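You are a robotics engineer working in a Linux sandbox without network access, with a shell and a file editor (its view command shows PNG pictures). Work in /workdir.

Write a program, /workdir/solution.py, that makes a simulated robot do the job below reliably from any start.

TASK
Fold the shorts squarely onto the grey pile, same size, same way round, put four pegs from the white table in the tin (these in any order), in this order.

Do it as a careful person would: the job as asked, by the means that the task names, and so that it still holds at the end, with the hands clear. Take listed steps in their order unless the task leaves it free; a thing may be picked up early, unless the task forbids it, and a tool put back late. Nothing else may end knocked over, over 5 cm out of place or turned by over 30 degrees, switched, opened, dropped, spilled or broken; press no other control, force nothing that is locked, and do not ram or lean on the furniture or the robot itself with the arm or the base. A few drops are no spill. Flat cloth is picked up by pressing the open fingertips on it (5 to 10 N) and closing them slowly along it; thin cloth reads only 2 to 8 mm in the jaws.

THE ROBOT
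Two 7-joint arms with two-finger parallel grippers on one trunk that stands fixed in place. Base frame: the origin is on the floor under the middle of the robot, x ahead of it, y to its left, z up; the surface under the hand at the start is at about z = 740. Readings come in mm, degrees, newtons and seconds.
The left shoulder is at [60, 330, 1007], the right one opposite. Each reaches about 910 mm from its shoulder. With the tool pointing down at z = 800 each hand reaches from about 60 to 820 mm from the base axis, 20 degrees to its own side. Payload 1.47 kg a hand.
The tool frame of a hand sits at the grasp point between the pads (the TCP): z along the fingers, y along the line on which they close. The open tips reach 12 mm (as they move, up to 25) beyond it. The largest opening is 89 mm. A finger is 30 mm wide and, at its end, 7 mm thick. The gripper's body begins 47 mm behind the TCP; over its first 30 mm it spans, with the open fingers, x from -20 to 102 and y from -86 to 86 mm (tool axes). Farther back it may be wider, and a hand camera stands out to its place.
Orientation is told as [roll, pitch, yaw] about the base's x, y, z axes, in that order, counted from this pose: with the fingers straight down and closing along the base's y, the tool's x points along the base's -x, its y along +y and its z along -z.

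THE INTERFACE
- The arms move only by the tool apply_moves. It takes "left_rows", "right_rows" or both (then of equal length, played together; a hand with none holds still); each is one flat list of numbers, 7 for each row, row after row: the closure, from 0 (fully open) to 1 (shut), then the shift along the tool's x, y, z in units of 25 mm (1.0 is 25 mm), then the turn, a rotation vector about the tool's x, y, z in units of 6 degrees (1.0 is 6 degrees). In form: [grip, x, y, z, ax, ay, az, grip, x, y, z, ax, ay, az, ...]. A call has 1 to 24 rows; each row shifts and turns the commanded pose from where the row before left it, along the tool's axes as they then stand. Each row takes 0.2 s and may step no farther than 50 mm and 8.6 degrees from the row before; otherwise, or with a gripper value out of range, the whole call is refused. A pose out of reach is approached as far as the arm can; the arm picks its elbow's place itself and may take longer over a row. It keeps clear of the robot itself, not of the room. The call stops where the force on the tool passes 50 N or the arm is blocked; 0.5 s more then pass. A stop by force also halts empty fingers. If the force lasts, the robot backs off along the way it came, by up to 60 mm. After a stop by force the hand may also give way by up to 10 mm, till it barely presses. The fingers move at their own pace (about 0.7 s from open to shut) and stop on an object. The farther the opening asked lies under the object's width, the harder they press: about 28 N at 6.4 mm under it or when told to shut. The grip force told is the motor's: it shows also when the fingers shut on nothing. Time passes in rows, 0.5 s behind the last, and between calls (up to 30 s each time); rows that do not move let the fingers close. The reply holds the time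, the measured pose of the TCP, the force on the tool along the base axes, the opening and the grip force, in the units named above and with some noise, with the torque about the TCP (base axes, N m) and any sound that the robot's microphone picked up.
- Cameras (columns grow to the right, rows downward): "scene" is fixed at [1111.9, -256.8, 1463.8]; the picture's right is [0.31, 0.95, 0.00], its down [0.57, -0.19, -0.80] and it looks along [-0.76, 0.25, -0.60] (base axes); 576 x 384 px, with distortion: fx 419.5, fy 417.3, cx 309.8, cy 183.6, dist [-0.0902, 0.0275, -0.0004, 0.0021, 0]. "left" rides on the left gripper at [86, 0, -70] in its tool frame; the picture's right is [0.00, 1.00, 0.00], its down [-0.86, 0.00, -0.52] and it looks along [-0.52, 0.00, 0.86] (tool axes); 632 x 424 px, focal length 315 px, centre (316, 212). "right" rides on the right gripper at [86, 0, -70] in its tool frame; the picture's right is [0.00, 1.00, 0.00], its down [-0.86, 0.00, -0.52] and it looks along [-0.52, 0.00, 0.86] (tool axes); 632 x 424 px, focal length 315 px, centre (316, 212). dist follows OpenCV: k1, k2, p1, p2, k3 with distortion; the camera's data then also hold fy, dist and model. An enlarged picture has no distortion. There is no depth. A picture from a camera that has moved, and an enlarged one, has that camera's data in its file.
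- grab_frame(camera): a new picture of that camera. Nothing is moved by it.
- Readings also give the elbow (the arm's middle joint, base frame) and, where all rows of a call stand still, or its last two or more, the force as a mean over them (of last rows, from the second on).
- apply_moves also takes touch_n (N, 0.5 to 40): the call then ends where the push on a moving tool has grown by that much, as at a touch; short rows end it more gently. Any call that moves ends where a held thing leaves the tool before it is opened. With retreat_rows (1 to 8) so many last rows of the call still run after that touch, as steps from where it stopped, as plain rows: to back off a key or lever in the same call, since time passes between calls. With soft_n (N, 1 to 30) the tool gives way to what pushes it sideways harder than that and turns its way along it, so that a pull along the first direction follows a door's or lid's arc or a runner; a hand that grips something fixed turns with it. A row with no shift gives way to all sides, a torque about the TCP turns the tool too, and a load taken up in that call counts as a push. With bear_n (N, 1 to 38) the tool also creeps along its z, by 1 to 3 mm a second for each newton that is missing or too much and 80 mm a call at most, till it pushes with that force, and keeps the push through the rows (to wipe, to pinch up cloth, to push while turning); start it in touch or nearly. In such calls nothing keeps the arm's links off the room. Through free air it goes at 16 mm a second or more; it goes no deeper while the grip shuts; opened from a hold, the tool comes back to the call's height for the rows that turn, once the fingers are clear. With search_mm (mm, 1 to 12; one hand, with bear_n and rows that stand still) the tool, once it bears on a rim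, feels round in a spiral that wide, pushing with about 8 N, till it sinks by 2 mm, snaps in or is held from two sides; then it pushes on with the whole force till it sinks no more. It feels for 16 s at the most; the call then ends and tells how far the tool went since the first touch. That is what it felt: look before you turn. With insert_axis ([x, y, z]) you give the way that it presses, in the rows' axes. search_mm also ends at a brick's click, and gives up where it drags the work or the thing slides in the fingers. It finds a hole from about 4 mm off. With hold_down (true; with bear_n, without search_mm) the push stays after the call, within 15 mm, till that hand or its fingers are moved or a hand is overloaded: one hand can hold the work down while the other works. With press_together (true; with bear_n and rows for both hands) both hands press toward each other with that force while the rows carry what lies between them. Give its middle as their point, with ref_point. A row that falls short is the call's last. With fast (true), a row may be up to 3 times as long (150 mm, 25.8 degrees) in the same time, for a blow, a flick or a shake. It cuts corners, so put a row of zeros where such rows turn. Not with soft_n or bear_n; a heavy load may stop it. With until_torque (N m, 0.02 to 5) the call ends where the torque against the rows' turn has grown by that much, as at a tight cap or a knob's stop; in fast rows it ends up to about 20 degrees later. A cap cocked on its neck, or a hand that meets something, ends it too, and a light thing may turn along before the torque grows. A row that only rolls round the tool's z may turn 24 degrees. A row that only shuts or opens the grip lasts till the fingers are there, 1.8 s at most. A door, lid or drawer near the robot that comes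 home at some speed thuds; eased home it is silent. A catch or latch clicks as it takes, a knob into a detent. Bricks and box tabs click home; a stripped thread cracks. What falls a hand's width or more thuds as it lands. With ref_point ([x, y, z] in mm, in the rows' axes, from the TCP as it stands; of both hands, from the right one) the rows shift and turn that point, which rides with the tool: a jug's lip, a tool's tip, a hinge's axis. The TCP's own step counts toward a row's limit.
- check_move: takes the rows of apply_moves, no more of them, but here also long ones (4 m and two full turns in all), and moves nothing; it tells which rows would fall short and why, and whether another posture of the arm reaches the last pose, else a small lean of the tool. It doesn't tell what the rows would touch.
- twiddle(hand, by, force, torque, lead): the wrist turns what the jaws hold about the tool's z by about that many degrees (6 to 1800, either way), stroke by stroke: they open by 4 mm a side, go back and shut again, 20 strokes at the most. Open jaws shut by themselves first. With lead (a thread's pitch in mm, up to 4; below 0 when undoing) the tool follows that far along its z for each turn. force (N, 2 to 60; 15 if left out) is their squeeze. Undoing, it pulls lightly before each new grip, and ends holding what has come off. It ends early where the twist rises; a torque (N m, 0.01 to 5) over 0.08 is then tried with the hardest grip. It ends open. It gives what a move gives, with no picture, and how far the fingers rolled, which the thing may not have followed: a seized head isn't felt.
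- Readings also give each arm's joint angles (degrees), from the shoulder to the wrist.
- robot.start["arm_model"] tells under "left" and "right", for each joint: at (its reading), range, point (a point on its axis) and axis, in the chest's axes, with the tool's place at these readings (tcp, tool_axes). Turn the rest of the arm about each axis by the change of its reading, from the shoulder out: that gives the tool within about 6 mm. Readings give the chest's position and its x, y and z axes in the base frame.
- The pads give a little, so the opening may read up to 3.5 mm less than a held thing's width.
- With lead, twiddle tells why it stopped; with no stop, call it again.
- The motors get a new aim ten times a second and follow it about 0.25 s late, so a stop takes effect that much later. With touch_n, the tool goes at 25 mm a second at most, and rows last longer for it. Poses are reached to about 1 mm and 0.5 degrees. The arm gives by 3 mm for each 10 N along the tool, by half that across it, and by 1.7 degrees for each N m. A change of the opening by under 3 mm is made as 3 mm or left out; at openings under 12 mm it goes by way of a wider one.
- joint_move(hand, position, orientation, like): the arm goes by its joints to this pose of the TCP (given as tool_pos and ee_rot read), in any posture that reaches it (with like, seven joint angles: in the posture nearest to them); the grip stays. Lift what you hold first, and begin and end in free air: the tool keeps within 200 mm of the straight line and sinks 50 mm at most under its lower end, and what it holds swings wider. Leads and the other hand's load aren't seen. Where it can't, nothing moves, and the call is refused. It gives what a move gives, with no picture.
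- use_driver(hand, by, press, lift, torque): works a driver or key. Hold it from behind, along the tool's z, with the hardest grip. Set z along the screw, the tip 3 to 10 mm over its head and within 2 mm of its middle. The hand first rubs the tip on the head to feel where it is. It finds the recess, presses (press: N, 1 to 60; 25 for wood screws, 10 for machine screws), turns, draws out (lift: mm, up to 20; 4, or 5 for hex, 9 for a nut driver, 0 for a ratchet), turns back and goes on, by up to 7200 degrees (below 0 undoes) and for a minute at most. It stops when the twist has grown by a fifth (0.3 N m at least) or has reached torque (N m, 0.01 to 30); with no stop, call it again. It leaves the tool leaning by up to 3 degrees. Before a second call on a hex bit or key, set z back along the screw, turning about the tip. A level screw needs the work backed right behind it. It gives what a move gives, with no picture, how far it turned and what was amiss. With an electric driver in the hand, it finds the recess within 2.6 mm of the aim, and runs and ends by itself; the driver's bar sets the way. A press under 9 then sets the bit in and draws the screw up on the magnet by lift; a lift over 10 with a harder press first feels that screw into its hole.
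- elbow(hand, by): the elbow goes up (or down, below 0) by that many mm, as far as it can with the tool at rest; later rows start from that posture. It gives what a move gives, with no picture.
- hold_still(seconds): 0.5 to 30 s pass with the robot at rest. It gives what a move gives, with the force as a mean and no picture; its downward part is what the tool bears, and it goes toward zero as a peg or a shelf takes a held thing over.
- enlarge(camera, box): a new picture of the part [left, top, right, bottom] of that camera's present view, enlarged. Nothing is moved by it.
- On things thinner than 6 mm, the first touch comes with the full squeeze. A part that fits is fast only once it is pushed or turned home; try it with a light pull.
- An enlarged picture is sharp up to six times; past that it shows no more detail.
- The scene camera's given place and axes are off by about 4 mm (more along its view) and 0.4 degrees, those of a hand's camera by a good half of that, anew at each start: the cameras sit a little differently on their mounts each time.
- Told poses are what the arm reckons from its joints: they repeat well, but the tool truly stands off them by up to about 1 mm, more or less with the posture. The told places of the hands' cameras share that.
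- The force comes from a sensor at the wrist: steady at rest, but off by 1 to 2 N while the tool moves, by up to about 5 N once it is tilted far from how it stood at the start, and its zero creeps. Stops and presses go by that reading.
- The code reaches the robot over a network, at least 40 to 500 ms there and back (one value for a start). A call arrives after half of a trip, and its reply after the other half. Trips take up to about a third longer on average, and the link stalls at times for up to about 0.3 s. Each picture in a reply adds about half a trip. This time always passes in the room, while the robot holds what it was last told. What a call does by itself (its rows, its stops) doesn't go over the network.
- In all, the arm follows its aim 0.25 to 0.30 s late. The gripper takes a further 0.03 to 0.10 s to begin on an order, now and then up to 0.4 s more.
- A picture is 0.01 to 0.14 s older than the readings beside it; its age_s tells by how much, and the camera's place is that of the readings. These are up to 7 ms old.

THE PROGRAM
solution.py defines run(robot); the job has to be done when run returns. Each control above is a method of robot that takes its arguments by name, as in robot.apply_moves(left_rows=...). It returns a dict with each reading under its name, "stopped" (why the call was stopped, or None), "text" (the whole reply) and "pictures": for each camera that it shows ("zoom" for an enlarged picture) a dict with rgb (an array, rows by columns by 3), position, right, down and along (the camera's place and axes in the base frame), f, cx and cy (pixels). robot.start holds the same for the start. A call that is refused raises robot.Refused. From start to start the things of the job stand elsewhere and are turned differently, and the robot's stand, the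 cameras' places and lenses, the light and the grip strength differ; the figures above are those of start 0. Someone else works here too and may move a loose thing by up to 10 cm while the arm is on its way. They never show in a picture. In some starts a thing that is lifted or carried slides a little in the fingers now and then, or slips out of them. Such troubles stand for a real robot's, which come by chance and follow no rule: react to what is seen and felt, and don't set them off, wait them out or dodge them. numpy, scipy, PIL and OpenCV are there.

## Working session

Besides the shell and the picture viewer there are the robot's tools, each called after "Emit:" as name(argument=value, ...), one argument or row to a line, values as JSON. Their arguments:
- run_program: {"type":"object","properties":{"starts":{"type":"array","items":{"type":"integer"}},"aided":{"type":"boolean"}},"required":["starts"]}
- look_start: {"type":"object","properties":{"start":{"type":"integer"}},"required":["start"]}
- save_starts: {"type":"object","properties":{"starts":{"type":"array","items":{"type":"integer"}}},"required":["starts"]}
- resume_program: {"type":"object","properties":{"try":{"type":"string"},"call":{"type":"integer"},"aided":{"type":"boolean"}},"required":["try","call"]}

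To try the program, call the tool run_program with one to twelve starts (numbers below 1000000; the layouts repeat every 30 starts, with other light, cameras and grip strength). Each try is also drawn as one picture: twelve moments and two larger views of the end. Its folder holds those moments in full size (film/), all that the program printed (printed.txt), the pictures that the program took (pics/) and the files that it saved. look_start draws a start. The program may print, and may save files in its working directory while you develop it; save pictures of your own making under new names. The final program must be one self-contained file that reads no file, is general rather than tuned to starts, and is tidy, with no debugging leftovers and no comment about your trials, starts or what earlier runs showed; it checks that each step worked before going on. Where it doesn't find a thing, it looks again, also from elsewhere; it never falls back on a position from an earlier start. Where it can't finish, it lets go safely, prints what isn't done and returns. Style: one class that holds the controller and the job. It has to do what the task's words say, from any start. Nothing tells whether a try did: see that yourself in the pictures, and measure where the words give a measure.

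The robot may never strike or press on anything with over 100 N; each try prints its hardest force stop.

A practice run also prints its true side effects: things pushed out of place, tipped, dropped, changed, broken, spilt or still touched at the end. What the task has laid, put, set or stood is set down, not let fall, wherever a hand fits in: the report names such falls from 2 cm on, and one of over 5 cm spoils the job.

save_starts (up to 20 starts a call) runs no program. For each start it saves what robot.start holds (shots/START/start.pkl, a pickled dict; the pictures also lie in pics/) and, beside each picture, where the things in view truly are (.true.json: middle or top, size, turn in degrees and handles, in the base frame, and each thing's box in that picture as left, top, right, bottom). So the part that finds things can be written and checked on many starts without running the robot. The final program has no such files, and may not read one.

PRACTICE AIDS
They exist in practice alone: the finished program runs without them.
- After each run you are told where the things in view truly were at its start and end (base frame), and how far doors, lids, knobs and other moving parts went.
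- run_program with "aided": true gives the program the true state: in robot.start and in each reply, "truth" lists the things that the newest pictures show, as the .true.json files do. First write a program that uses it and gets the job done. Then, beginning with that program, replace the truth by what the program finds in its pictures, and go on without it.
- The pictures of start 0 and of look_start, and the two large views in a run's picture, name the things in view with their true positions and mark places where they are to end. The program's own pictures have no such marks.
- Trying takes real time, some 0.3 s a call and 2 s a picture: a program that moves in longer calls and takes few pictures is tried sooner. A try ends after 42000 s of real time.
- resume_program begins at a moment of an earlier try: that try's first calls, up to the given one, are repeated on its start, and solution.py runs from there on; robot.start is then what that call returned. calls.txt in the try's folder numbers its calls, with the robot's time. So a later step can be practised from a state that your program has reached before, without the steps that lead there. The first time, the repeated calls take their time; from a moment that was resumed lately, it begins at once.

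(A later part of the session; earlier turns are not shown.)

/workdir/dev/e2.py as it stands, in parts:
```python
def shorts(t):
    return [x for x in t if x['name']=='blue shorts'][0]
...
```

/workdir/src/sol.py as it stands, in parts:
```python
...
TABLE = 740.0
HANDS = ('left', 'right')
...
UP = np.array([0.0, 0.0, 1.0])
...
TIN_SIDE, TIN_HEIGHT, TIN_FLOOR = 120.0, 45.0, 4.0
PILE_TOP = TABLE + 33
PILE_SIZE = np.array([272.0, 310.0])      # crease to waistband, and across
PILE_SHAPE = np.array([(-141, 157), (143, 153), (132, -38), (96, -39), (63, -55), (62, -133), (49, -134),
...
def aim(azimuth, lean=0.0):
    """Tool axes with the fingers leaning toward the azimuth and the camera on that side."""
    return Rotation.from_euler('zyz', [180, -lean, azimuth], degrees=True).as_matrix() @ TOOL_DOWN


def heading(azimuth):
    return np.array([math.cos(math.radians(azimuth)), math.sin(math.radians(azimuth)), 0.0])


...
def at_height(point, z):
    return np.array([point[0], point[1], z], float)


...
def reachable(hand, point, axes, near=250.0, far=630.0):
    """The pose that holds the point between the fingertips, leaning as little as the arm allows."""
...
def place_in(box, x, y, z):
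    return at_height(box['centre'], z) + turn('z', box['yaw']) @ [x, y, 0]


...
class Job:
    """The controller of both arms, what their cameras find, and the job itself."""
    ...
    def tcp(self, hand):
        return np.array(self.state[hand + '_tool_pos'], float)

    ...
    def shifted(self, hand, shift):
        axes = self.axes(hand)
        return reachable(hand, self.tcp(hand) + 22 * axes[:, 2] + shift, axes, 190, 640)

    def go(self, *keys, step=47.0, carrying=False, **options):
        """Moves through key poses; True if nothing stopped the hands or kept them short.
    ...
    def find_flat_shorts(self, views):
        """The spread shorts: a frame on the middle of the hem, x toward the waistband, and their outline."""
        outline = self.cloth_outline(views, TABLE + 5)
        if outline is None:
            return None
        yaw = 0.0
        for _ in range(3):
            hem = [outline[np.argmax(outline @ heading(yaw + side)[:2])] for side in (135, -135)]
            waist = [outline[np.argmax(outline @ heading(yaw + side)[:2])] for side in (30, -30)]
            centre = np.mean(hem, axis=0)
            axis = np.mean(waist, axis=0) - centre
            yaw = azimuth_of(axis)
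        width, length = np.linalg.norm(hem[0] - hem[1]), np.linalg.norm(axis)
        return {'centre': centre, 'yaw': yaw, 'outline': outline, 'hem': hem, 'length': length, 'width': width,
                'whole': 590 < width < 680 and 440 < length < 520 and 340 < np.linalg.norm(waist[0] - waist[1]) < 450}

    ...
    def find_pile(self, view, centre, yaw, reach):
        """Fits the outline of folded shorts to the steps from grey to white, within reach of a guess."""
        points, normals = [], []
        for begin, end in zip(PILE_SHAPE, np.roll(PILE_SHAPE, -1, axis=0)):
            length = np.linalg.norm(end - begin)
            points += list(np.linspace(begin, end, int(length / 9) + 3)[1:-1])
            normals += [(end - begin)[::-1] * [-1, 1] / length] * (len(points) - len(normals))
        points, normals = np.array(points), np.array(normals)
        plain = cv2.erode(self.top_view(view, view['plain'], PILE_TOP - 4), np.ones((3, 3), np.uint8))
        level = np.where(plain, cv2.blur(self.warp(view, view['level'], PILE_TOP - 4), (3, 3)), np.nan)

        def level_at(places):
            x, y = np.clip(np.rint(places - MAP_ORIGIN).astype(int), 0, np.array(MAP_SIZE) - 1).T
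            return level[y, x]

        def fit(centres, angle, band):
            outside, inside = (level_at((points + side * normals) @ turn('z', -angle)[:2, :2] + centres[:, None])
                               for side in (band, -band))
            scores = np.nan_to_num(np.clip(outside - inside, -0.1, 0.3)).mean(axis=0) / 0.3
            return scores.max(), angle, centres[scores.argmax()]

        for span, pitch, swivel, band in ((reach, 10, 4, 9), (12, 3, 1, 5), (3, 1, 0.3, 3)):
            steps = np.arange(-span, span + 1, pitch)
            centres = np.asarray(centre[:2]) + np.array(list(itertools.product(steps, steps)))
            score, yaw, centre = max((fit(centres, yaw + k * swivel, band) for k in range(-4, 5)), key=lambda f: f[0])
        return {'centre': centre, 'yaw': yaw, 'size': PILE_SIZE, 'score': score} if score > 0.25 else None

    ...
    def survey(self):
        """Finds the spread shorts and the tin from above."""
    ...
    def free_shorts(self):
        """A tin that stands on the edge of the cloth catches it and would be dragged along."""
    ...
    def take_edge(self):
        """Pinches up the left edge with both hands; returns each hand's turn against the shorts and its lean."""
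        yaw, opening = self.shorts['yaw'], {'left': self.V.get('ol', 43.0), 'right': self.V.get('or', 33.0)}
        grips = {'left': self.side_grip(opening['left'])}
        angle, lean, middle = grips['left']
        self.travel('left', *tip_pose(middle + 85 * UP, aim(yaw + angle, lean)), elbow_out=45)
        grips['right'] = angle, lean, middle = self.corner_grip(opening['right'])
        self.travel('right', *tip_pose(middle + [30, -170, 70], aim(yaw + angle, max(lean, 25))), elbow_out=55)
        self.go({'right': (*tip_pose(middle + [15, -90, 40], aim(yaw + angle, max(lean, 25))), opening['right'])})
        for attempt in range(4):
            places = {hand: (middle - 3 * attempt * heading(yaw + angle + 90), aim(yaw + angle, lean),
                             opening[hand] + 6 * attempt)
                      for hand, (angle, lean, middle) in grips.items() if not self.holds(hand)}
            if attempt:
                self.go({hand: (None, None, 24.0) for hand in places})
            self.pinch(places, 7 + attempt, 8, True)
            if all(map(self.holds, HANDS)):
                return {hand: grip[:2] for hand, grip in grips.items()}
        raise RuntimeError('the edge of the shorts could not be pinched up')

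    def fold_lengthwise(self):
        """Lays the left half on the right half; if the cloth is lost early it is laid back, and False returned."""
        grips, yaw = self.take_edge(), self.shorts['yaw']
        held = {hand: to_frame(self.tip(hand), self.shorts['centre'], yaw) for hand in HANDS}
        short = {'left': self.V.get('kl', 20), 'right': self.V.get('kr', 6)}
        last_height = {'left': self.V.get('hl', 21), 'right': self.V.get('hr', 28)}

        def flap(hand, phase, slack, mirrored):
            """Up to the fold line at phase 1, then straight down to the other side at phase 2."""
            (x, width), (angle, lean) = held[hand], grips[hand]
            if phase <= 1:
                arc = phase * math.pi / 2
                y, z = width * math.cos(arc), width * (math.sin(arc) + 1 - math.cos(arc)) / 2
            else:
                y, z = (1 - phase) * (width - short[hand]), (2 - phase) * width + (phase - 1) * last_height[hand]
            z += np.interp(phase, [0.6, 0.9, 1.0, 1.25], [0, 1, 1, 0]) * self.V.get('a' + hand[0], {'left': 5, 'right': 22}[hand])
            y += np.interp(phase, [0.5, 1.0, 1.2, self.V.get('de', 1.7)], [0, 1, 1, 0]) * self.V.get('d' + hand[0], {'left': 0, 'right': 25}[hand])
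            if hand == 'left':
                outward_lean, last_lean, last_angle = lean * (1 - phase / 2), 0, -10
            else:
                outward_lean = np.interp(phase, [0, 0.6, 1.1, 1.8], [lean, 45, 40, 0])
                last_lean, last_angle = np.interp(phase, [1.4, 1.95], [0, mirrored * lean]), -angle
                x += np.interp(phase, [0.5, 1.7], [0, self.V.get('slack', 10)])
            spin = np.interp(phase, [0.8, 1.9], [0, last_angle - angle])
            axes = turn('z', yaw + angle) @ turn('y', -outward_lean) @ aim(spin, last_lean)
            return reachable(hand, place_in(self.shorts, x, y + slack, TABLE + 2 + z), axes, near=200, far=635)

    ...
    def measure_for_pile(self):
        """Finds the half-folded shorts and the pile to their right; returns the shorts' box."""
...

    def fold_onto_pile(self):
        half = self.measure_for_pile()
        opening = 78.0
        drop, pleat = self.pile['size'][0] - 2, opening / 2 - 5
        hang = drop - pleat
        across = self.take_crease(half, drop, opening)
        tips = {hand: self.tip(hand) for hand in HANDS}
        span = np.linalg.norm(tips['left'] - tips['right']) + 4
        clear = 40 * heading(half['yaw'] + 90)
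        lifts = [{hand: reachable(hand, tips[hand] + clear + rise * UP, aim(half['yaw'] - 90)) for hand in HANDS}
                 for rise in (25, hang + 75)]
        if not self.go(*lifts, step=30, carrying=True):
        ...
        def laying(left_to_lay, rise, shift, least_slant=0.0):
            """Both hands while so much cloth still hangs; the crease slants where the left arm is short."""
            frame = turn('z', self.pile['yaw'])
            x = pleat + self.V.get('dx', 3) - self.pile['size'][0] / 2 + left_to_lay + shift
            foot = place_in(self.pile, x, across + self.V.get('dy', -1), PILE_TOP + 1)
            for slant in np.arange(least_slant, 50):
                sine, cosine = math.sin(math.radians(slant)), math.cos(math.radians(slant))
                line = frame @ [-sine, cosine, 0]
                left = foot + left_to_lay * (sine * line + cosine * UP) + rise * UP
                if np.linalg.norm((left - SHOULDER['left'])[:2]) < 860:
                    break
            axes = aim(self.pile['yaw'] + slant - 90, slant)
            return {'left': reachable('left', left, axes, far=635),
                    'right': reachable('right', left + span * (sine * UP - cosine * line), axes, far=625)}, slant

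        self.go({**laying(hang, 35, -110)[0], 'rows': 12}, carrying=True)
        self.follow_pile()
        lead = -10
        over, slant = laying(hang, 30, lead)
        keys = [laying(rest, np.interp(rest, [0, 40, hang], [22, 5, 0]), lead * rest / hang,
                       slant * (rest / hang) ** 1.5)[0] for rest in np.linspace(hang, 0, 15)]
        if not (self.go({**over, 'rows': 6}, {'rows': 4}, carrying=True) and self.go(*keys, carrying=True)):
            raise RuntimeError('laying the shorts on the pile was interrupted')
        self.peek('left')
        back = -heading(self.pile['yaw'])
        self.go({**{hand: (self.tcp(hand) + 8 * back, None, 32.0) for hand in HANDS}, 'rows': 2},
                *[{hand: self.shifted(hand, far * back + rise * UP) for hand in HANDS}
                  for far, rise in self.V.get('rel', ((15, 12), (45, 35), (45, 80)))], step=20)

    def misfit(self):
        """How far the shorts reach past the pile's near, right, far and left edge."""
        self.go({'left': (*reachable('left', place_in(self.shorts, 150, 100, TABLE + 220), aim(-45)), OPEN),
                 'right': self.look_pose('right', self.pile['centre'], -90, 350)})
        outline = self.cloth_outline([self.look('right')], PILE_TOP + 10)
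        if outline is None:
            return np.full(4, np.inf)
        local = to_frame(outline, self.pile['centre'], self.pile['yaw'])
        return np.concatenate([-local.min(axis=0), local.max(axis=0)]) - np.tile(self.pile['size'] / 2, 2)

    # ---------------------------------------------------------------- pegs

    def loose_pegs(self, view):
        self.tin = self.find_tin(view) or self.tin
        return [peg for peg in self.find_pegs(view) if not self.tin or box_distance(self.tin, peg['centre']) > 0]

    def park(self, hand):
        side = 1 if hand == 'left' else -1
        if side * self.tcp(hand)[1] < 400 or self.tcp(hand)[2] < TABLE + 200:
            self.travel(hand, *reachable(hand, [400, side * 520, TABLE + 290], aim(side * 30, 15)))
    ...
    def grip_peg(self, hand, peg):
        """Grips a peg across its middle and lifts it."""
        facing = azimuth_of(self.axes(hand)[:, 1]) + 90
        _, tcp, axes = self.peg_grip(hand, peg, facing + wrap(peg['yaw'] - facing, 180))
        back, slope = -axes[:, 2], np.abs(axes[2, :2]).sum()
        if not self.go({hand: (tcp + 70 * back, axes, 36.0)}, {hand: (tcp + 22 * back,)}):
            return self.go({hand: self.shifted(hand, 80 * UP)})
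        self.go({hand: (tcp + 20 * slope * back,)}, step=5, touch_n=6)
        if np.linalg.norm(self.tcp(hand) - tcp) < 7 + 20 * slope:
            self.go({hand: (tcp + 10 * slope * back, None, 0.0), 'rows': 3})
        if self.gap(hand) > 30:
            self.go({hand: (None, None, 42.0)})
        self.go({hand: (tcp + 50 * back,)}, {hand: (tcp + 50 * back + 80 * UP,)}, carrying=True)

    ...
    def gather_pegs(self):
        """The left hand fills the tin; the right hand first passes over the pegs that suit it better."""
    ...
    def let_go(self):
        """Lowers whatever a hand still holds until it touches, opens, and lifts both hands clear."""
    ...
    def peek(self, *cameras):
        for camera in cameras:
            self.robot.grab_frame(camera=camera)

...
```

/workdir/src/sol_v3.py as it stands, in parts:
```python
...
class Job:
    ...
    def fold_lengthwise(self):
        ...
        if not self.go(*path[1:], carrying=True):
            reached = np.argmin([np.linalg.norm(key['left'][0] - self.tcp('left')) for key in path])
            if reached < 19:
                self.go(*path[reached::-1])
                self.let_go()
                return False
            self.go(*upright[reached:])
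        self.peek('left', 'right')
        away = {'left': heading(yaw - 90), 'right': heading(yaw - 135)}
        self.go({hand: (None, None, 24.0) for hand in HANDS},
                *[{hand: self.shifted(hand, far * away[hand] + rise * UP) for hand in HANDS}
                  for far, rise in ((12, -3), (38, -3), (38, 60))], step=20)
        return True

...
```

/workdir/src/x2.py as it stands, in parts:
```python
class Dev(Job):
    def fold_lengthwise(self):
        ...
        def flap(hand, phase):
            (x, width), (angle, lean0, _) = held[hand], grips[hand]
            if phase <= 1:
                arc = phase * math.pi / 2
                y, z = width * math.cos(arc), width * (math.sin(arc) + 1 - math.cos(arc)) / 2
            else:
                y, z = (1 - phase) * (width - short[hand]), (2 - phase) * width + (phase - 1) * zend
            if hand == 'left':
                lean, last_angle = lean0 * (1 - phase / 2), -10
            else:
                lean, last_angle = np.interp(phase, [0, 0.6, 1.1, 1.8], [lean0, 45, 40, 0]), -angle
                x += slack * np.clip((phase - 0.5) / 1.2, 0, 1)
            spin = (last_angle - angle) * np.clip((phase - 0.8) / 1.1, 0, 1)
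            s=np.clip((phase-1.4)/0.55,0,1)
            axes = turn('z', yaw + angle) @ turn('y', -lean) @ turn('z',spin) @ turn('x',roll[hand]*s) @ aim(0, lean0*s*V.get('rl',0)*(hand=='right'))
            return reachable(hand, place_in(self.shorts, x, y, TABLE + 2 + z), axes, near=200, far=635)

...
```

```bash
cd /workdir; sed -n 566,606p src/sol.py; cat tmp/rel.py; cat src/wrap.py; cat tmp/b.py; cat src/build.py
```

```text
            axes = turn('z', yaw + angle) @ turn('y', -outward_lean) @ aim(spin, last_lean)
            return reachable(hand, place_in(self.shorts, x, y + slack, TABLE + 2 + z), axes, near=200, far=635)

        steps = [(phase, self.V.get('d', 0) * min(phase, 1) ** 2) for phase in np.linspace(0, 2, 27)] + [(2, 0)]
        path, upright = ([{hand: flap(hand, *step, mirrored) for hand in HANDS} for step in steps] for mirrored in (1, 0))
        if not self.go(*path[1:], carrying=True):
            reached = np.argmin([np.linalg.norm(key['left'][0] - self.tcp('left')) for key in path])
            if reached < 19:
                self.go(*path[reached::-1])
                self.let_go()
                return False
            self.go(*upright[reached:])
        self.peek('left', 'right')
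        away = {'left': heading(yaw - 90) * self.V.get('wl', 1), 'right': heading(yaw - 135) * self.V.get('wr', 1)}
        self.go({hand: (None, None, 24.0) for hand in HANDS},
                *[{hand: self.shifted(hand, far * away[hand] + rise * UP) for hand in HANDS}
                  for far, rise in self.V.get('sw', ((12, 0), (32, 6), (32, 60)))], step=20)
        return True

    # ---------------------------------------------------------------- second fold: across, onto the pile

    def measure_for_pile(self):
        """Finds the half-folded shorts and the pile to their right; returns the shorts' box."""
        spots = {'left': place_in(self.shorts, 240, -150, 0), 'right': place_in(self.shorts, 270, -470, 0)}
        for height in (340, 380, 420):
            for hand in ('right', 'left'):
                self.travel(hand, *self.look_pose(hand, spots[hand], -90, height)[:2], elbow_out=20)
            self.go({hand: (None, None, OPEN) for hand in HANDS})
            views = [self.look(hand) for hand in HANDS]
            outline = self.cloth_outline(views, TABLE + 10)
            self.pile = self.find_pile(views[1], spots['right'], self.shorts['yaw'], 130) or self.pile
            if outline is not None and self.pile:
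                return box_around(outline, (self.shorts['yaw'] + square_yaw(outline, self.shorts['yaw'])) / 2)
            rough = self.find_pile(self.look('scene'), spots['right'], self.shorts['yaw'], 300)
            spots['right'] = rough['centre'] if rough else spots['right'] + [40, -30, 0]
        raise RuntimeError('the grey pile was not found')

    def take_crease(self, half, drop, opening):
        """Pinches all layers with both hands, this far from the waistband; returns the left grip's place across."""
        x = half['size'][0] / 2 - drop
        straight = np.median([self.edges(half, x + further)[1] for further in (30, 60, 90, 120)])
import sys
V=sys.argv[1]
dev='''
class Dev(Job):
    def rep(self,tag):
        l=self.robot.grab_frame(camera='scene'); T=l['truth']
        S=[t for t in T if t['name']=='blue shorts'][0]
        print(tag,'top',S['top_z'],'corners',np.array(S['corners']).astype(int).tolist(),'neck',S['neck'])
    def run(self):
        V=%s
        self.opening={h:0.0 for h in HANDS}
        tips={h:self.tip(h) for h in HANDS}
        yaw=azimuth_of(tips['left']-tips['right'])-90; back=-heading(yaw)
        self.rep('held')
        self.go({**{hand: (self.tcp(hand) + V.get('b',8) * back, None, V.get('o',32.0)) for hand in HANDS}, 'rows': 2},
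                *[{hand: self.shifted(hand, far * back + rise * UP) for hand in HANDS}
                  for far, rise in V.get('rel', ((15, 12), (45, 35), (45, 80)))], step=V.get('st',20))
        self.rep('released')
        for (dx,dy,op,f) in V.get('pat',()):
            def at(z): return {h:(*reachable(h,at_height(tips[h]-dx*back+dy*heading(yaw+90)*(1 if h=='left' else -1),z),aim(yaw-90),190,640),op) for h in HANDS}
            self.go(at(PILE_TOP+70),at(PILE_TOP+f),{'rows':3},step=15)
            print('forces',[self.force(h).round().tolist() for h in HANDS])
            self.go(at(PILE_TOP+70),step=15)
            self.rep('pat')
        mid=(tips['left']+tips['right'])/2-100*back
        self.go({'right':self.look_pose('right',mid,-90,350),'left':(*reachable('left',at_height(mid+[-80,330,0],TABLE+110),aim(-90,55)),OPEN)})
        self.misfit2()
    def misfit2(self):
        self.look('right'); self.look('left')
'''%V
s=open('/workdir/src/sol.py').read()+dev+'\nVAR={}\n'+open('/workdir/src/wrap.py').read()
open('/workdir/solution.py','w').write(s)

# ======== development wrapper
import pickle, time, traceback
class Proxy:
    def __init__(s, r):
        s.r=r; s.start=r.start; s.Refused=r.Refused; s.f=open('log.txt','w'); s.n=0; s.tag=''
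    def log(s,*a): print(*a,file=s.f,flush=True)
    def __getattr__(s,name):
        fn=getattr(s.r,name)
        def call(**kw):
            s.n+=1
            who='>'.join(f.name for f in traceback.extract_stack()[:-1] if 'solution' in f.filename and f.name not in ('run','go','look','swing','travel','<listcomp>','<dictcomp>','inner'))[-40:]
            try: l=fn(**kw)
            except s.Refused as e: s.log(f'[{s.n}] {who} REFUSED',e); raise
            if name=='grab_frame':
                pickle.dump((l['pictures'][kw['camera']],l.get('truth'),s.last.get(kw['camera']+'_finger_gap') if hasattr(s,'last') and isinstance(s.last,dict) else 89),open(f"{who.split('>')[-1]}_{kw['camera']}_{s.n}.pkl",'wb'))
                s.log(f'[{s.n}] {who} pic',kw['camera'])
                for S in l.get('truth') or []:
                    if S['name']=='blue shorts': s.log('      T shorts',np.array(S['own_corners']).astype(int).tolist(),S['neck'],S['top_z'])
                    elif S['name'] in('tin','peg','folded grey shorts'): s.log('      T',S['name'][:6],S['centre'],S['yaw'],S['tilt'])
                return l
            if 'left_tool_pos' not in l: s.log(f'[{s.n}] {who} {name}',l['text'][:300]); return l
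            s.last=l
            hs=[h for h in HANDS if h+'_rows' in kw or kw.get('hand')==h]
            def tip(h):
                R=Rotation.from_euler('xyz',l[h+'_ee_rot'],degrees=True).as_matrix()@TOOL_DOWN
                return np.round(np.array(l[h+'_tool_pos'])+tip_offset(R)).astype(int).tolist()
            s.log(f"[{s.n}] {who} {'JM ' if name=='joint_move' else ''}t={l['time']:.1f}",(l['stopped'] or '')[:90],*[f"| {h[0]} {tip(h)} f={np.round(l[h+'_ft_force']).astype(int).tolist()} gap={l[h+'_finger_gap']} q={np.round(l[h+'_joint angles']).astype(int).tolist()}".replace(', ',',') for h in hs],*[f'!! {k[:11]}: {str(v)[:120]}' for k,v in l.items() if 'reach' in k or 'sound' in k or 'heard' in k])
            return l
        return call
    last=None
def brief(v):
    if isinstance(v,dict): return {k:brief(x) for k,x in v.items() if k not in('outline',)}
    if isinstance(v,(list,tuple)): return [brief(x) for x in v]
    if isinstance(v,np.ndarray): return np.round(v,1).tolist()
    return round(float(v),1) if isinstance(v,(float,np.floating)) else v
def traced(cls,names):
    for n in names:
        if not hasattr(cls,n): continue
        def mk(n,f):
            def inner(self,*a,**k):
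                r=f(self,*a,**k); self.robot.log('   =',n,brief(r)); return r
            return inner
        setattr(cls,n,mk(n,getattr(cls,n)))
def run(robot):
    p=Proxy(robot); st,v=VAR.get(tuple(robot.start['left_tool_pos'][:2]),(None,{})); p.log('start',st,v)
    cls=type('D',(Dev if 'Dev' in globals() else Job,),{'V':v})
    traced(cls,['find_flat_shorts','find_tin','find_pile','corner_grip','side_grip','touches_tin','measure_for_pile','loose_pegs','misfit','pick_peg','set_down','take_crease'])
    cls(p).run()
import sys; sys.path.insert(0,'/workdir/src')
from build import build
B=dict(wr=0.3,rel=((20,8),(50,30),(50,80)))
V={20:dict(),27:dict(),33:dict(),92:dict(),8:dict(),23:dict(),
22:dict(B),14:dict(B),62:dict(B),24:dict(B),17:dict(B),21:dict(B)}
build(V); print(list(V))
import pickle,sys,os
def build(variants={},extra=None):
    V={}
    for s,v in variants.items():
        d=pickle.load(open(f'/workdir/shots/{s}/start.pkl','rb')); V[tuple(d['left_tool_pos'][:2])]=(s,v)
    src=open('/workdir/src/sol.py').read()+(open('/workdir/src/'+extra).read() if extra else '')+open('/workdir/src/wrap.py').read()+'VAR='+repr(V)+'\n'
    compile(src,'solution.py','exec'); open('/workdir/solution.py','w').write(src)
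if __name__=='__main__': build()
```

```bash
cd /workdir; cp src/sol.py src/sol_v5.py; python - <<'EOF'
import re
s=open('src/sol.py').read()
def rep(a,b,n=1):
    global s
    assert s.count(a)==n,(a,s.count(a))
    s=s.replace(a,b)
rep("""        return {'centre': centre, 'yaw': yaw, 'size': PILE_SIZE, 'score': score} if score > 0.25 else None""",
    """        return {'centre': centre, 'yaw': yaw, 'size': PILE_SIZE} if score > 0.25 else None""")
rep("""'hem': hem, 'length': length, 'width': width,""","""'hem': hem, 'length': length,""")
rep("""        \"\"\"Pinches up the left edge with both hands; returns each hand's turn against the shorts and its lean.\"\"\"
        yaw, opening = self.shorts['yaw'], {'left': self.V.get('ol', 43.0), 'right': self.V.get('or', 33.0)}""",
"""        \"\"\"Pinches up the left edge with both hands; returns each hand's turn against the shorts and its lean.\"\"\"
        yaw, opening = self.shorts['yaw'], {'left': 43.0, 'right': 33.0}""")
rep("""        raise RuntimeError('the edge of the shorts could not be pinched up')
""","""        return None
""")
rep("""        grips, yaw = self.take_edge(), self.shorts['yaw']
        held =""","""        grips, yaw = self.take_edge(), self.shorts['yaw']
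        if grips is None:
            return False
        held =""")
rep("""        short = {'left': self.V.get('kl', 20), 'right': self.V.get('kr', 6)}
        last_height = {'left': self.V.get('hl', 21), 'right': self.V.get('hr', 28)}

        def flap(hand, phase, slack, mirrored):""","""        short, last_height = {'left': 21, 'right': 6}, {'left': 21, 'right': 28}
        extra_height, lag = {'left': 5, 'right': 22}, {'left': 0, 'right': 25}

        def flap(hand, phase, mirrored):""")
rep("""self.V.get('a' + hand[0], {'left': 5, 'right': 22}[hand])""","extra_height[hand]")
rep("""[0.5, 1.0, 1.2, self.V.get('de', 1.7)], [0, 1, 1, 0]) * self.V.get('d' + hand[0], {'left': 0, 'right': 25}[hand])""","[0.5, 1.0, 1.2, 1.7], [0, 1, 1, 0]) * lag[hand]")
rep("self.V.get('slack', 10)","10")
rep("place_in(self.shorts, x, y + slack, TABLE + 2 + z)","place_in(self.shorts, x, y, TABLE + 2 + z)")
rep("""        steps = [(phase, self.V.get('d', 0) * min(phase, 1) ** 2) for phase in np.linspace(0, 2, 27)] + [(2, 0)]
        path, upright = ([{hand: flap(hand, *step, mirrored) for hand in HANDS} for step in steps] for mirrored in (1, 0))
""","""        phases = [*np.linspace(0, 2, 27), 2]
        path, upright = ([{hand: flap(hand, phase, mirrored) for hand in HANDS} for phase in phases]
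                         for mirrored in (1, 0))
""")
rep("""                self.go(*path[reached::-1])
                self.let_go()
                return False""","""                self.go(*path[reached::-1])
                return False""")
rep("""        self.peek('left', 'right')
        away = {'left': heading(yaw - 90) * self.V.get('wl', 1), 'right': heading(yaw - 135) * self.V.get('wr', 1)}""",
"""        away = {'left': heading(yaw - 90), 'right': heading(yaw - 135)}""")
rep("self.V.get('sw', ((12, 0), (32, 6), (32, 60)))","((12, 0), (32, 6), (32, 60))")
rep("""    # ---------------------------------------------------------------- second fold""","""    def fold_in_half(self):
        \"\"\"Folds the shorts leg on leg, checks the result and returns the box round it.\"\"\"
        for _ in range(3):
            self.survey()
            self.free_shorts()
            if not self.fold_lengthwise():
                self.let_go()
                continue
            half = self.measure_for_pile()
            if np.all(np.abs(half['size'] - HALF_SIZE) < 60):
                return half
        raise RuntimeError('the shorts could not be folded leg on leg')

    # ---------------------------------------------------------------- second fold""")
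rep("""PILE_TOP = TABLE + 33
""","""HALF_SIZE = np.array([480.0, 320.0])      # the shorts once they lie leg on leg
PILE_TOP = TABLE + 33
""")
rep("""    def fold_onto_pile(self):
        half = self.measure_for_pile()
""","""    def fold_onto_pile(self, half):
        \"\"\"Lifts the shorts by their crease, so that both ends hang down, and lays them on the pile waistband up.\"\"\"
""")
rep("self.V.get('dx', 3)","5")
rep("across + self.V.get('dy', -1)","across - 1")
rep("""        self.peek('left')
        back = -heading(self.pile['yaw'])
        self.go({**{hand: (self.tcp(hand) + 8 * back, None, 32.0) for hand in HANDS}, 'rows': 2},
                *[{hand: self.shifted(hand, far * back + rise * UP) for hand in HANDS}
                  for far, rise in self.V.get('rel', ((15, 12), (45, 35), (45, 80)))], step=20)
""","""        self.release_crease()

    def release_crease(self):
        \"\"\"Lets go, drawing the fingers out backward, and pats down what the pinch has left standing.\"\"\"
        back, axes = -heading(self.pile['yaw']), aim(self.pile['yaw'] - 90)
        tips = {hand: self.tip(hand) for hand in HANDS}

        def above(far, height):
            return {hand: (*reachable(hand, at_height(tip + far * back, PILE_TOP + height), axes, 190, 640), 10.0)
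                    for hand, tip in tips.items()}

        self.go({**{hand: (self.tcp(hand) + 8 * back, None, 32.0) for hand in HANDS}, 'rows': 2},
                *[{hand: self.shifted(hand, far * back + rise * UP) for hand in HANDS}
                  for far, rise in ((15, 12), (45, 35), (45, 80))], step=20)
        for far, height in ((10, 16), (25, 10)):
            self.go(above(far, 70), above(far, height + 15), step=25)
            self.go(above(far, height), step=5, touch_n=8)
            self.go(above(far, 70), step=15)
""")
rep("""            return self.go({hand: self.shifted(hand, 80 * UP)})
""","""            self.go({hand: self.shifted(hand, 80 * UP)})
            return
""")
i=s.index("    V = {}\n")
s=s[:i]+'''    def run(self):
        left_to_do = ['fold the shorts onto the pile', 'put the pegs in the tin']
        try:
            self.fold_onto_pile(self.fold_in_half())
            self.check_fold()
            left_to_do.pop(0)
            self.gather_pegs()
        except (RuntimeError, self.robot.Refused) as trouble:
            print(f'Not done: {" and ".join(left_to_do)}; {trouble}.')
            self.let_go()


def run(robot):
    Job(robot).run()
'''
rep("""    # ---------------------------------------------------------------- pegs
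""","""    def check_fold(self):
        worst = np.abs(self.misfit()).max()
        if worst > 70:
            raise RuntimeError('the shorts did not come to lie on the pile')
        if worst > 25:
            print(f'Not quite done: an edge of the shorts lies {worst:.0f} mm from that of the pile.')

    # ---------------------------------------------------------------- pegs
""")
open('src/sol.py','w').write(s)
EOF
grep -n "self.V\|peek" src/sol.py; awk 'length>120' src/sol.py; python src/fake.py 0 3 14 20 25 2>&1 | tail -30
```

```text
Traceback (most recent call last):
  File "/workdir/src/fake.py", line 84, in <module>
    F=Fake(int(st),m); m.run(F)
                       ~~~~~^^^
  File "/workdir/solution.py", line 949, in run
    cls(p).run()
    ~~~~~~~~~~^^
  File "/workdir/solution.py", line 883, in run
    self.rep('held')
    ~~~~~~~~^^^^^^^^
  File "/workdir/solution.py", line 875, in rep
    l=self.robot.grab_frame(camera='scene'); T=l['truth']
                                               ~^^^^^^^^^
KeyError: 'truth'
```

```bash
cd /workdir; python src/build.py; python src/fake.py 0 3 14 20 25 2>&1 | tail -30; grep -H "= misfit" runs/018*/log.txt; python tmp/m.py 018; cat tmp/m.py
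```

```text
Not done: fold the shorts onto the pile and put the pegs in the tin; the shorts could not be folded leg on leg.
== 0 [325.  20.] t=154 in tin 0
[40] fold_in_half>survey JM t=76.6  !!reach clear: -57 cam fl
[59] fold_in_half>survey JM t=116.7  !!reach clear: -57 cam fl
Not done: fold the shorts onto the pile and put the pegs in the tin; the shorts could not be folded leg on leg.
== 3 [275. 120.] t=124 in tin 0
[20] fold_in_half>survey JM t=44.4  !!reach clear: -58 cam fl
[39] fold_in_half>survey JM t=85.3  !!reach clear: -58 cam fl
Not done: fold the shorts onto the pile and put the pegs in the tin; the shorts could not be folded leg on leg.
== 14 [225.  70.] t=157 in tin 0
[40] fold_in_half>survey JM t=77.4  !!reach clear: -61 cam fl
[59] fold_in_half>survey JM t=118.3  !!reach clear: -61 cam fl
Not done: fold the shorts onto the pile and put the pegs in the tin; the shorts could not be folded leg on leg.
== 20 [225. 120.] t=157 in tin 0
[40] fold_in_half>survey JM t=77.6  !!reach clear: -57 cam fl
[59] fold_in_half>survey JM t=118.7  !!reach clear: -57 cam fl
Not done: fold the shorts onto the pile and put the pegs in the tin; the shorts could not be folded leg on leg.
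== 25 [ 375. -130.] t=148 in tin 0
[32] fold_in_half>fold_lengthwise t=59.8  !!left reach: row 23 off 28 q=[41. 87. -0. 33.  0.  0. 30.]
[33] fold_in_half>fold_lengthwise t=61.1  !!left reach: row 2 off 54 q=[ 42. 101.   1.  10.  -1.  11.  33.]
[34] fold_in_half>fold_lengthwise t=63.2  !!left reach: row 6 off 240 q=[ 53.  58.  11.  83.  21. -22.   2.]
[40] fold_in_half>survey JM t=74.6  !!reach clear: -29 cam fl
[51] fold_in_half>fold_lengthwise t=97.9  !!left reach: row 23 off 28 q=[41. 87. -0. 33.  0.  0. 30.]
[52] fold_in_half>fold_lengthwise t=99.2  !!left reach: row 2 off 54 q=[ 42. 101.   1.  10.  -1.  11.  33.]
runs/018_start14/log.txt:   = misfit [-0.2, -6.4, 12.4, 2.5]
runs/018_start17/log.txt:   = misfit [-0.8, -8.8, 7.6, -5.3]
runs/018_start20/log.txt:   = misfit [1.8, -3.1, -9.4, 3.2]
runs/018_start21/log.txt:   = misfit [6.3, 0.1, -2.3, 5.8]
runs/018_start22/log.txt:   = misfit [2.5, -9.1, 6.2, -0.5]
runs/018_start23/log.txt:   = misfit [-2.8, -3.3, 7.5, -3.5]
runs/018_start24/log.txt:   = misfit [4.2, -21.8, 4.4, 2.1]
runs/018_start27/log.txt:   = misfit [4.1, -9.7, -2.6, 4.3]
runs/018_start33/log.txt:   = misfit [1.4, -26.1, 5.2, -1.2]
runs/018_start62/log.txt:   = misfit [-2.3, 0.4, -0.6, 0.1]
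runs/018_start8/log.txt:   = misfit [0.6, 16.5, 6.1, -11.0]
runs/018_start92/log.txt:   = misfit [2.1, -23.6, 9.4, -2.4]
018_start8    vertices n,r,f,l [-16  22   1 -22] outline [ -6  18   6 -20] size [ 0. -2.] neck [134. 136.] top 808.0 open 0.31 est [[2.0, 1.0, 0.3], [2.0, -6.0, 0.6]]
018_start14   vertices n,r,f,l [-13  -5   8 -13] outline [-6 -1 13 -9] size [  6. -10.] neck [147. 135.] top 808.0 open 0.31 est [[4.0, -1.0, 0.6], [3.0, -9.0, -0.2]]
018_start17   vertices n,r,f,l [-10 -18  -3 -11] outline [  4 -16  -2  -4] size [  1. -20.] neck [136. 144.] top 807.0 open 0.3 est [[1.0, 1.0, -0.2], [-8.0, 4.0, -0.4]]
018_start20   vertices n,r,f,l [ -7   1 -13  -8] outline [  2   2 -14  -8] size [-12.  -6.] neck [126. 141.] top 806.0 open 0.3 est [[-3.0, -2.0, -0.4], [-3.0, -8.0, -0.4]]
018_start21   vertices n,r,f,l [-11   1  -4   1] outline [ 7  0 -5  9] size [2. 9.] neck [134. 147.] top 811.0 open 0.3 est [[-0.0, 3.0, -1.8], [-3.0, -1.0, -3.4]]
018_start22   vertices n,r,f,l [-17  -9   1 -18] outline [ 1 -7  4 -9] size [  4. -15.] neck [140. 128.] top 812.0 open 0.29 est [[0.0, 1.0, -0.4], [-0.0, -5.0, -0.4]]
018_start23   vertices n,r,f,l [-17   0   4 -23] outline [ -5   1   4 -15] size [ -1. -14.] neck [140. 127.] top 809.0 open 0.31 est [[-0.0, 3.0, -0.1], [-1.0, -8.0, 0.2]]
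018_start24   vertices n,r,f,l [-12 -35   0 -15] outline [  2 -18   1 -10] size [  2. -28.] neck [139. 123.] top 812.0 open 0.29 est [[-9.0, -9.0, 5.8], [0.0, -7.0, 0.4]]
018_start27   vertices n,r,f,l [-14 -21  -1  -6] outline [ 2 -9 -5 -3] size [ -4. -12.] neck [124. 151.] top 818.0 open 0.3 est [[-10.0, -8.0, 5.9], [-0.0, -5.0, 0.3]]
018_start33   vertices n,r,f,l [-18 -36   9 -15] outline [ -2 -24   4 -11] size [  2. -35.] neck [138. 129.] top 813.0 open 0.3 est [[-9.0, -13.0, 7.3], [2.0, -5.0, 1.0]]
018_start62   vertices n,r,f,l [-18  12  -3 -16] outline [-5  1 -5 -7] size [-9. -6.] neck [131. 134.] top 816.0 open 0.32 est [[-14.0, -11.0, 7.8], [-1.0, -4.0, -0.3]]
018_start92   vertices n,r,f,l [-14 -30  -2 -24] outline [  2 -21   3 -14] size [  5. -35.] neck [136. 127.] top 812.0 open 0.29 est [[-10.0, -10.0, 6.5], [-2.0, -7.0, 0.7]]
import sys,glob,pickle,re,numpy as np
sys.path.insert(0,'/workdir/src')
from sol import *
for d in sorted(glob.glob(f'runs/{sys.argv[1]}*'),key=lambda d:(d[:8],int(d.split('start')[-1]))):
    fs=sorted(glob.glob(d+'/misfit*.pkl'),key=lambda f:int(re.findall(r'_(\d+)\.pkl',f)[0]))
    if not fs: continue
    pic,T,gap=pickle.load(open(fs[-1],'rb'))
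    if not T: continue
    S=[t for t in T if t['name']=='blue shorts'][0]; P=max((t for t in T if 'grey' in t['name']),key=lambda t:t['centre'][2])
    c,yaw=np.array(P['centre']),P['yaw']+90
    pts=to_frame(np.array(S['corners']+S['own_corners']+[S['neck']]),c,yaw)
    half=np.array([139,158.5])
    class R: start={'left_finger_gap':89,'right_finger_gap':89}
    j=Job(R); o=to_frame(j.cloth_outline([j.sort_pixels(pic,'right')],PILE_TOP+10),c,yaw)
    f=lambda p:(np.concatenate([-p.min(0),p.max(0)])-np.tile(half,2)).round().astype(int)
    L=open(d+'/log.txt').read()
    est=[to_frame(np.array(eval(m)['centre']),c,yaw).round().tolist()+[round(eval(m)['yaw']-yaw,1)] for m in re.findall(r'= find_pile (\{.*\})',L)]
    print(d[5:].ljust(13),'vertices n,r,f,l',f(pts),'outline',f(o),'size',(np.ptp(o,axis=0)-2*half).round(),'neck',pts[-1].round(),'top',S['top_z'],'open',S['lies_open'],'est',est)
```

```bash
cd /workdir; sed -n 45,100p src/fake.py
```

```text
                p,R=s.P[h]; s.P[h]=(p+R@r[1:4]*25,R@Rot.from_rotvec(r[4:]*6,degrees=True).as_matrix())
                s.q[h],e,a=s.A[h].ik(*s.P[h],s.q[h],25)
                if e>3: x[h+' reach']=f'row {i} off {e:.0f} q={s.q[h].round()}'
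                g=89*(1-r[0]); tip=s.P[h][0]+22*s.P[h][1][:,2]; az=np.degrees(np.arctan2(*s.P[h][1][1::-1,1]))+90
                for pg in s.pegs:
                    if pg[2] is None and g<18<s.l[h+'_finger_gap'] and np.linalg.norm(pg[0]-tip)<14: pg[2]=(h,pg[1]-az,pg[0]-tip)
                    if pg[2] and pg[2][0]==h:
                        pg[0]=tip+pg[2][2]; pg[1]=az+pg[2][1]
                        if g>19: pg[2]=None
                        else: g=18
                s.l[h+'_finger_gap']=max(g,3.5 if 'fold_lengthwise' in st or 'draw_tin_off' in st else 9 if 'fold_onto_pile' in st else 0)
        if 'draw_tin_off' in st and k.get('touch_n')==3: s.tin=(s.tin[0]+[0,30],s.tin[1])
        if 'fold_onto_pile' in st: s.stage=max(s.stage,2 if s.l['left_finger_gap']<12 else 3 if s.stage==2 else 1)
        return s.out(0.2*n+0.7+slow,**x)
    def check_move(s,**k): return {'text':''}
    def grab_frame(s,camera):
        p=dict(s.start['pictures'][camera])
        if camera!='scene':
            x,R=s.P[camera]; p.update(position=x+R@[86,0,-70],right=R[:,1],down=R@[-0.857,0,-0.515],along=R@[-0.515,0,0.857])
        im=np.full_like(p['rgb'],(140,90,60))
        def poly(P,z,c,hull=False):
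            P=np.vstack([np.linspace(a,b,12) for a,b in zip(P,np.roll(P,-1,0))]); zs=np.atleast_1d(z)
            u,v,w=project(p,np.vstack([np.c_[P,np.full(len(P),zz)] for zz in zs])); k=w>25
            if k.sum()<3: return
            U=np.clip(np.c_[u-.5,v-.5][k]*8,-9e4,9e4).astype(np.int32); cv2.fillPoly(im,[cv2.convexHull(U) if hull else U],c,shift=3)
        poly(np.array([[-45,470],[660,470],[660,-650],[-45,-650]])+s.o,740,(190,190,190),True)
        half=np.array([(0,-25)]+[(a,-B.W(a)) for a in(0,155,180,280,330,380,430,480)]+[(480,0),(187,0)])
        if s.stage<2: poly(half+s.o,745,(50,110,160))
        if s.stage<1: poly(half*[1,-1]+s.o,745,(50,110,160))
        poly(s.m.PILE_SHAPE+s.pile,769,(115,115,118))
        if s.stage>2: poly(s.m.PILE_SHAPE+s.pile,783,(50,110,160))
        poly(rect(*s.tin,120,120),[740,785],(180,50,35),True)
        for c,y,_ in s.pegs: poly(rect(c,y,70,19),[c[2]-8,c[2]+8],(200,175,30),True)
        p['rgb']=im
        return {'pictures':{camera:p}}
if __name__=='__main__':
    d=f'/workdir/tmp/fk{os.getpid()}'; os.makedirs(d); os.chdir(d)
    sp=importlib.util.spec_from_file_location('solution','/workdir/solution.py'); m=importlib.util.module_from_spec(sp); sp.loader.exec_module(m)
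    for st in sys.argv[1:]:
        F=Fake(int(st),m); m.run(F)
        print('==',st,F.o,'t=%.0f'%F.l['time'],'in tin',sum(np.abs(p[0][:2]-F.tin[0]).max()<40 for p in F.pegs),flush=True)
        os.system(f"grep -E '!!' log.txt | sed 's/|.*!! /!!/' | cut -c1-150 | head -6; cp log.txt /workdir/tmp/fake{st}.txt")
    os.system(f'rm -r {d}')
```

```bash
cd /workdir; sed -i "s/if 'fold_onto_pile' in st: s.stage/if 'fold_onto_pile' in st or 'measure_for_pile' in st: s.stage/" src/fake.py; sed -i "s/drop, pleat = self.pile\['size'\]\[0\] - 2,/drop, pleat = self.pile['size'][0] - 4,/" src/sol.py; python src/build.py; python src/fake.py 0 3 14 20 25 13 23 2>&1 | tail -40
```

```text
== 0 [325.  20.] t=235 in tin 4
== 3 [275. 120.] t=207 in tin 4
== 14 [225.  70.] t=235 in tin 4
== 20 [225. 120.] t=217 in tin 4
== 25 [ 375. -130.] t=252 in tin 4
[32] fold_in_half>fold_lengthwise t=59.8  !!left reach: row 23 off 28 q=[41. 87. -0. 33.  0.  0. 30.]
[33] fold_in_half>fold_lengthwise t=61.1  !!left reach: row 2 off 54 q=[ 42. 101.   1.  10.  -1.  11.  33.]
[34] fold_in_half>fold_lengthwise t=63.2  !!left reach: row 6 off 240 q=[ 53.  58.  11.  83.  21. -22.   2.]
[48] fold_onto_pile t=91.5  !!left reach: row 14 off 76 q=[ 60. 104. -26.   8.   1.  15.  35.]
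[49] fold_onto_pile>release_crease t=93.8  !!left reach: row 2 off 14 q=[ 68.  87. -27.  34.  -0.   0.  36.]
[50] fold_onto_pile>release_crease t=96.7  !!left reach: row 10 off 17 q=[ 60.  84.  -0.  37.  -0.  -1. -30.]
== 13 [275. -30.] t=251 in tin 4
== 23 [275. -30.] t=272 in tin 4
```

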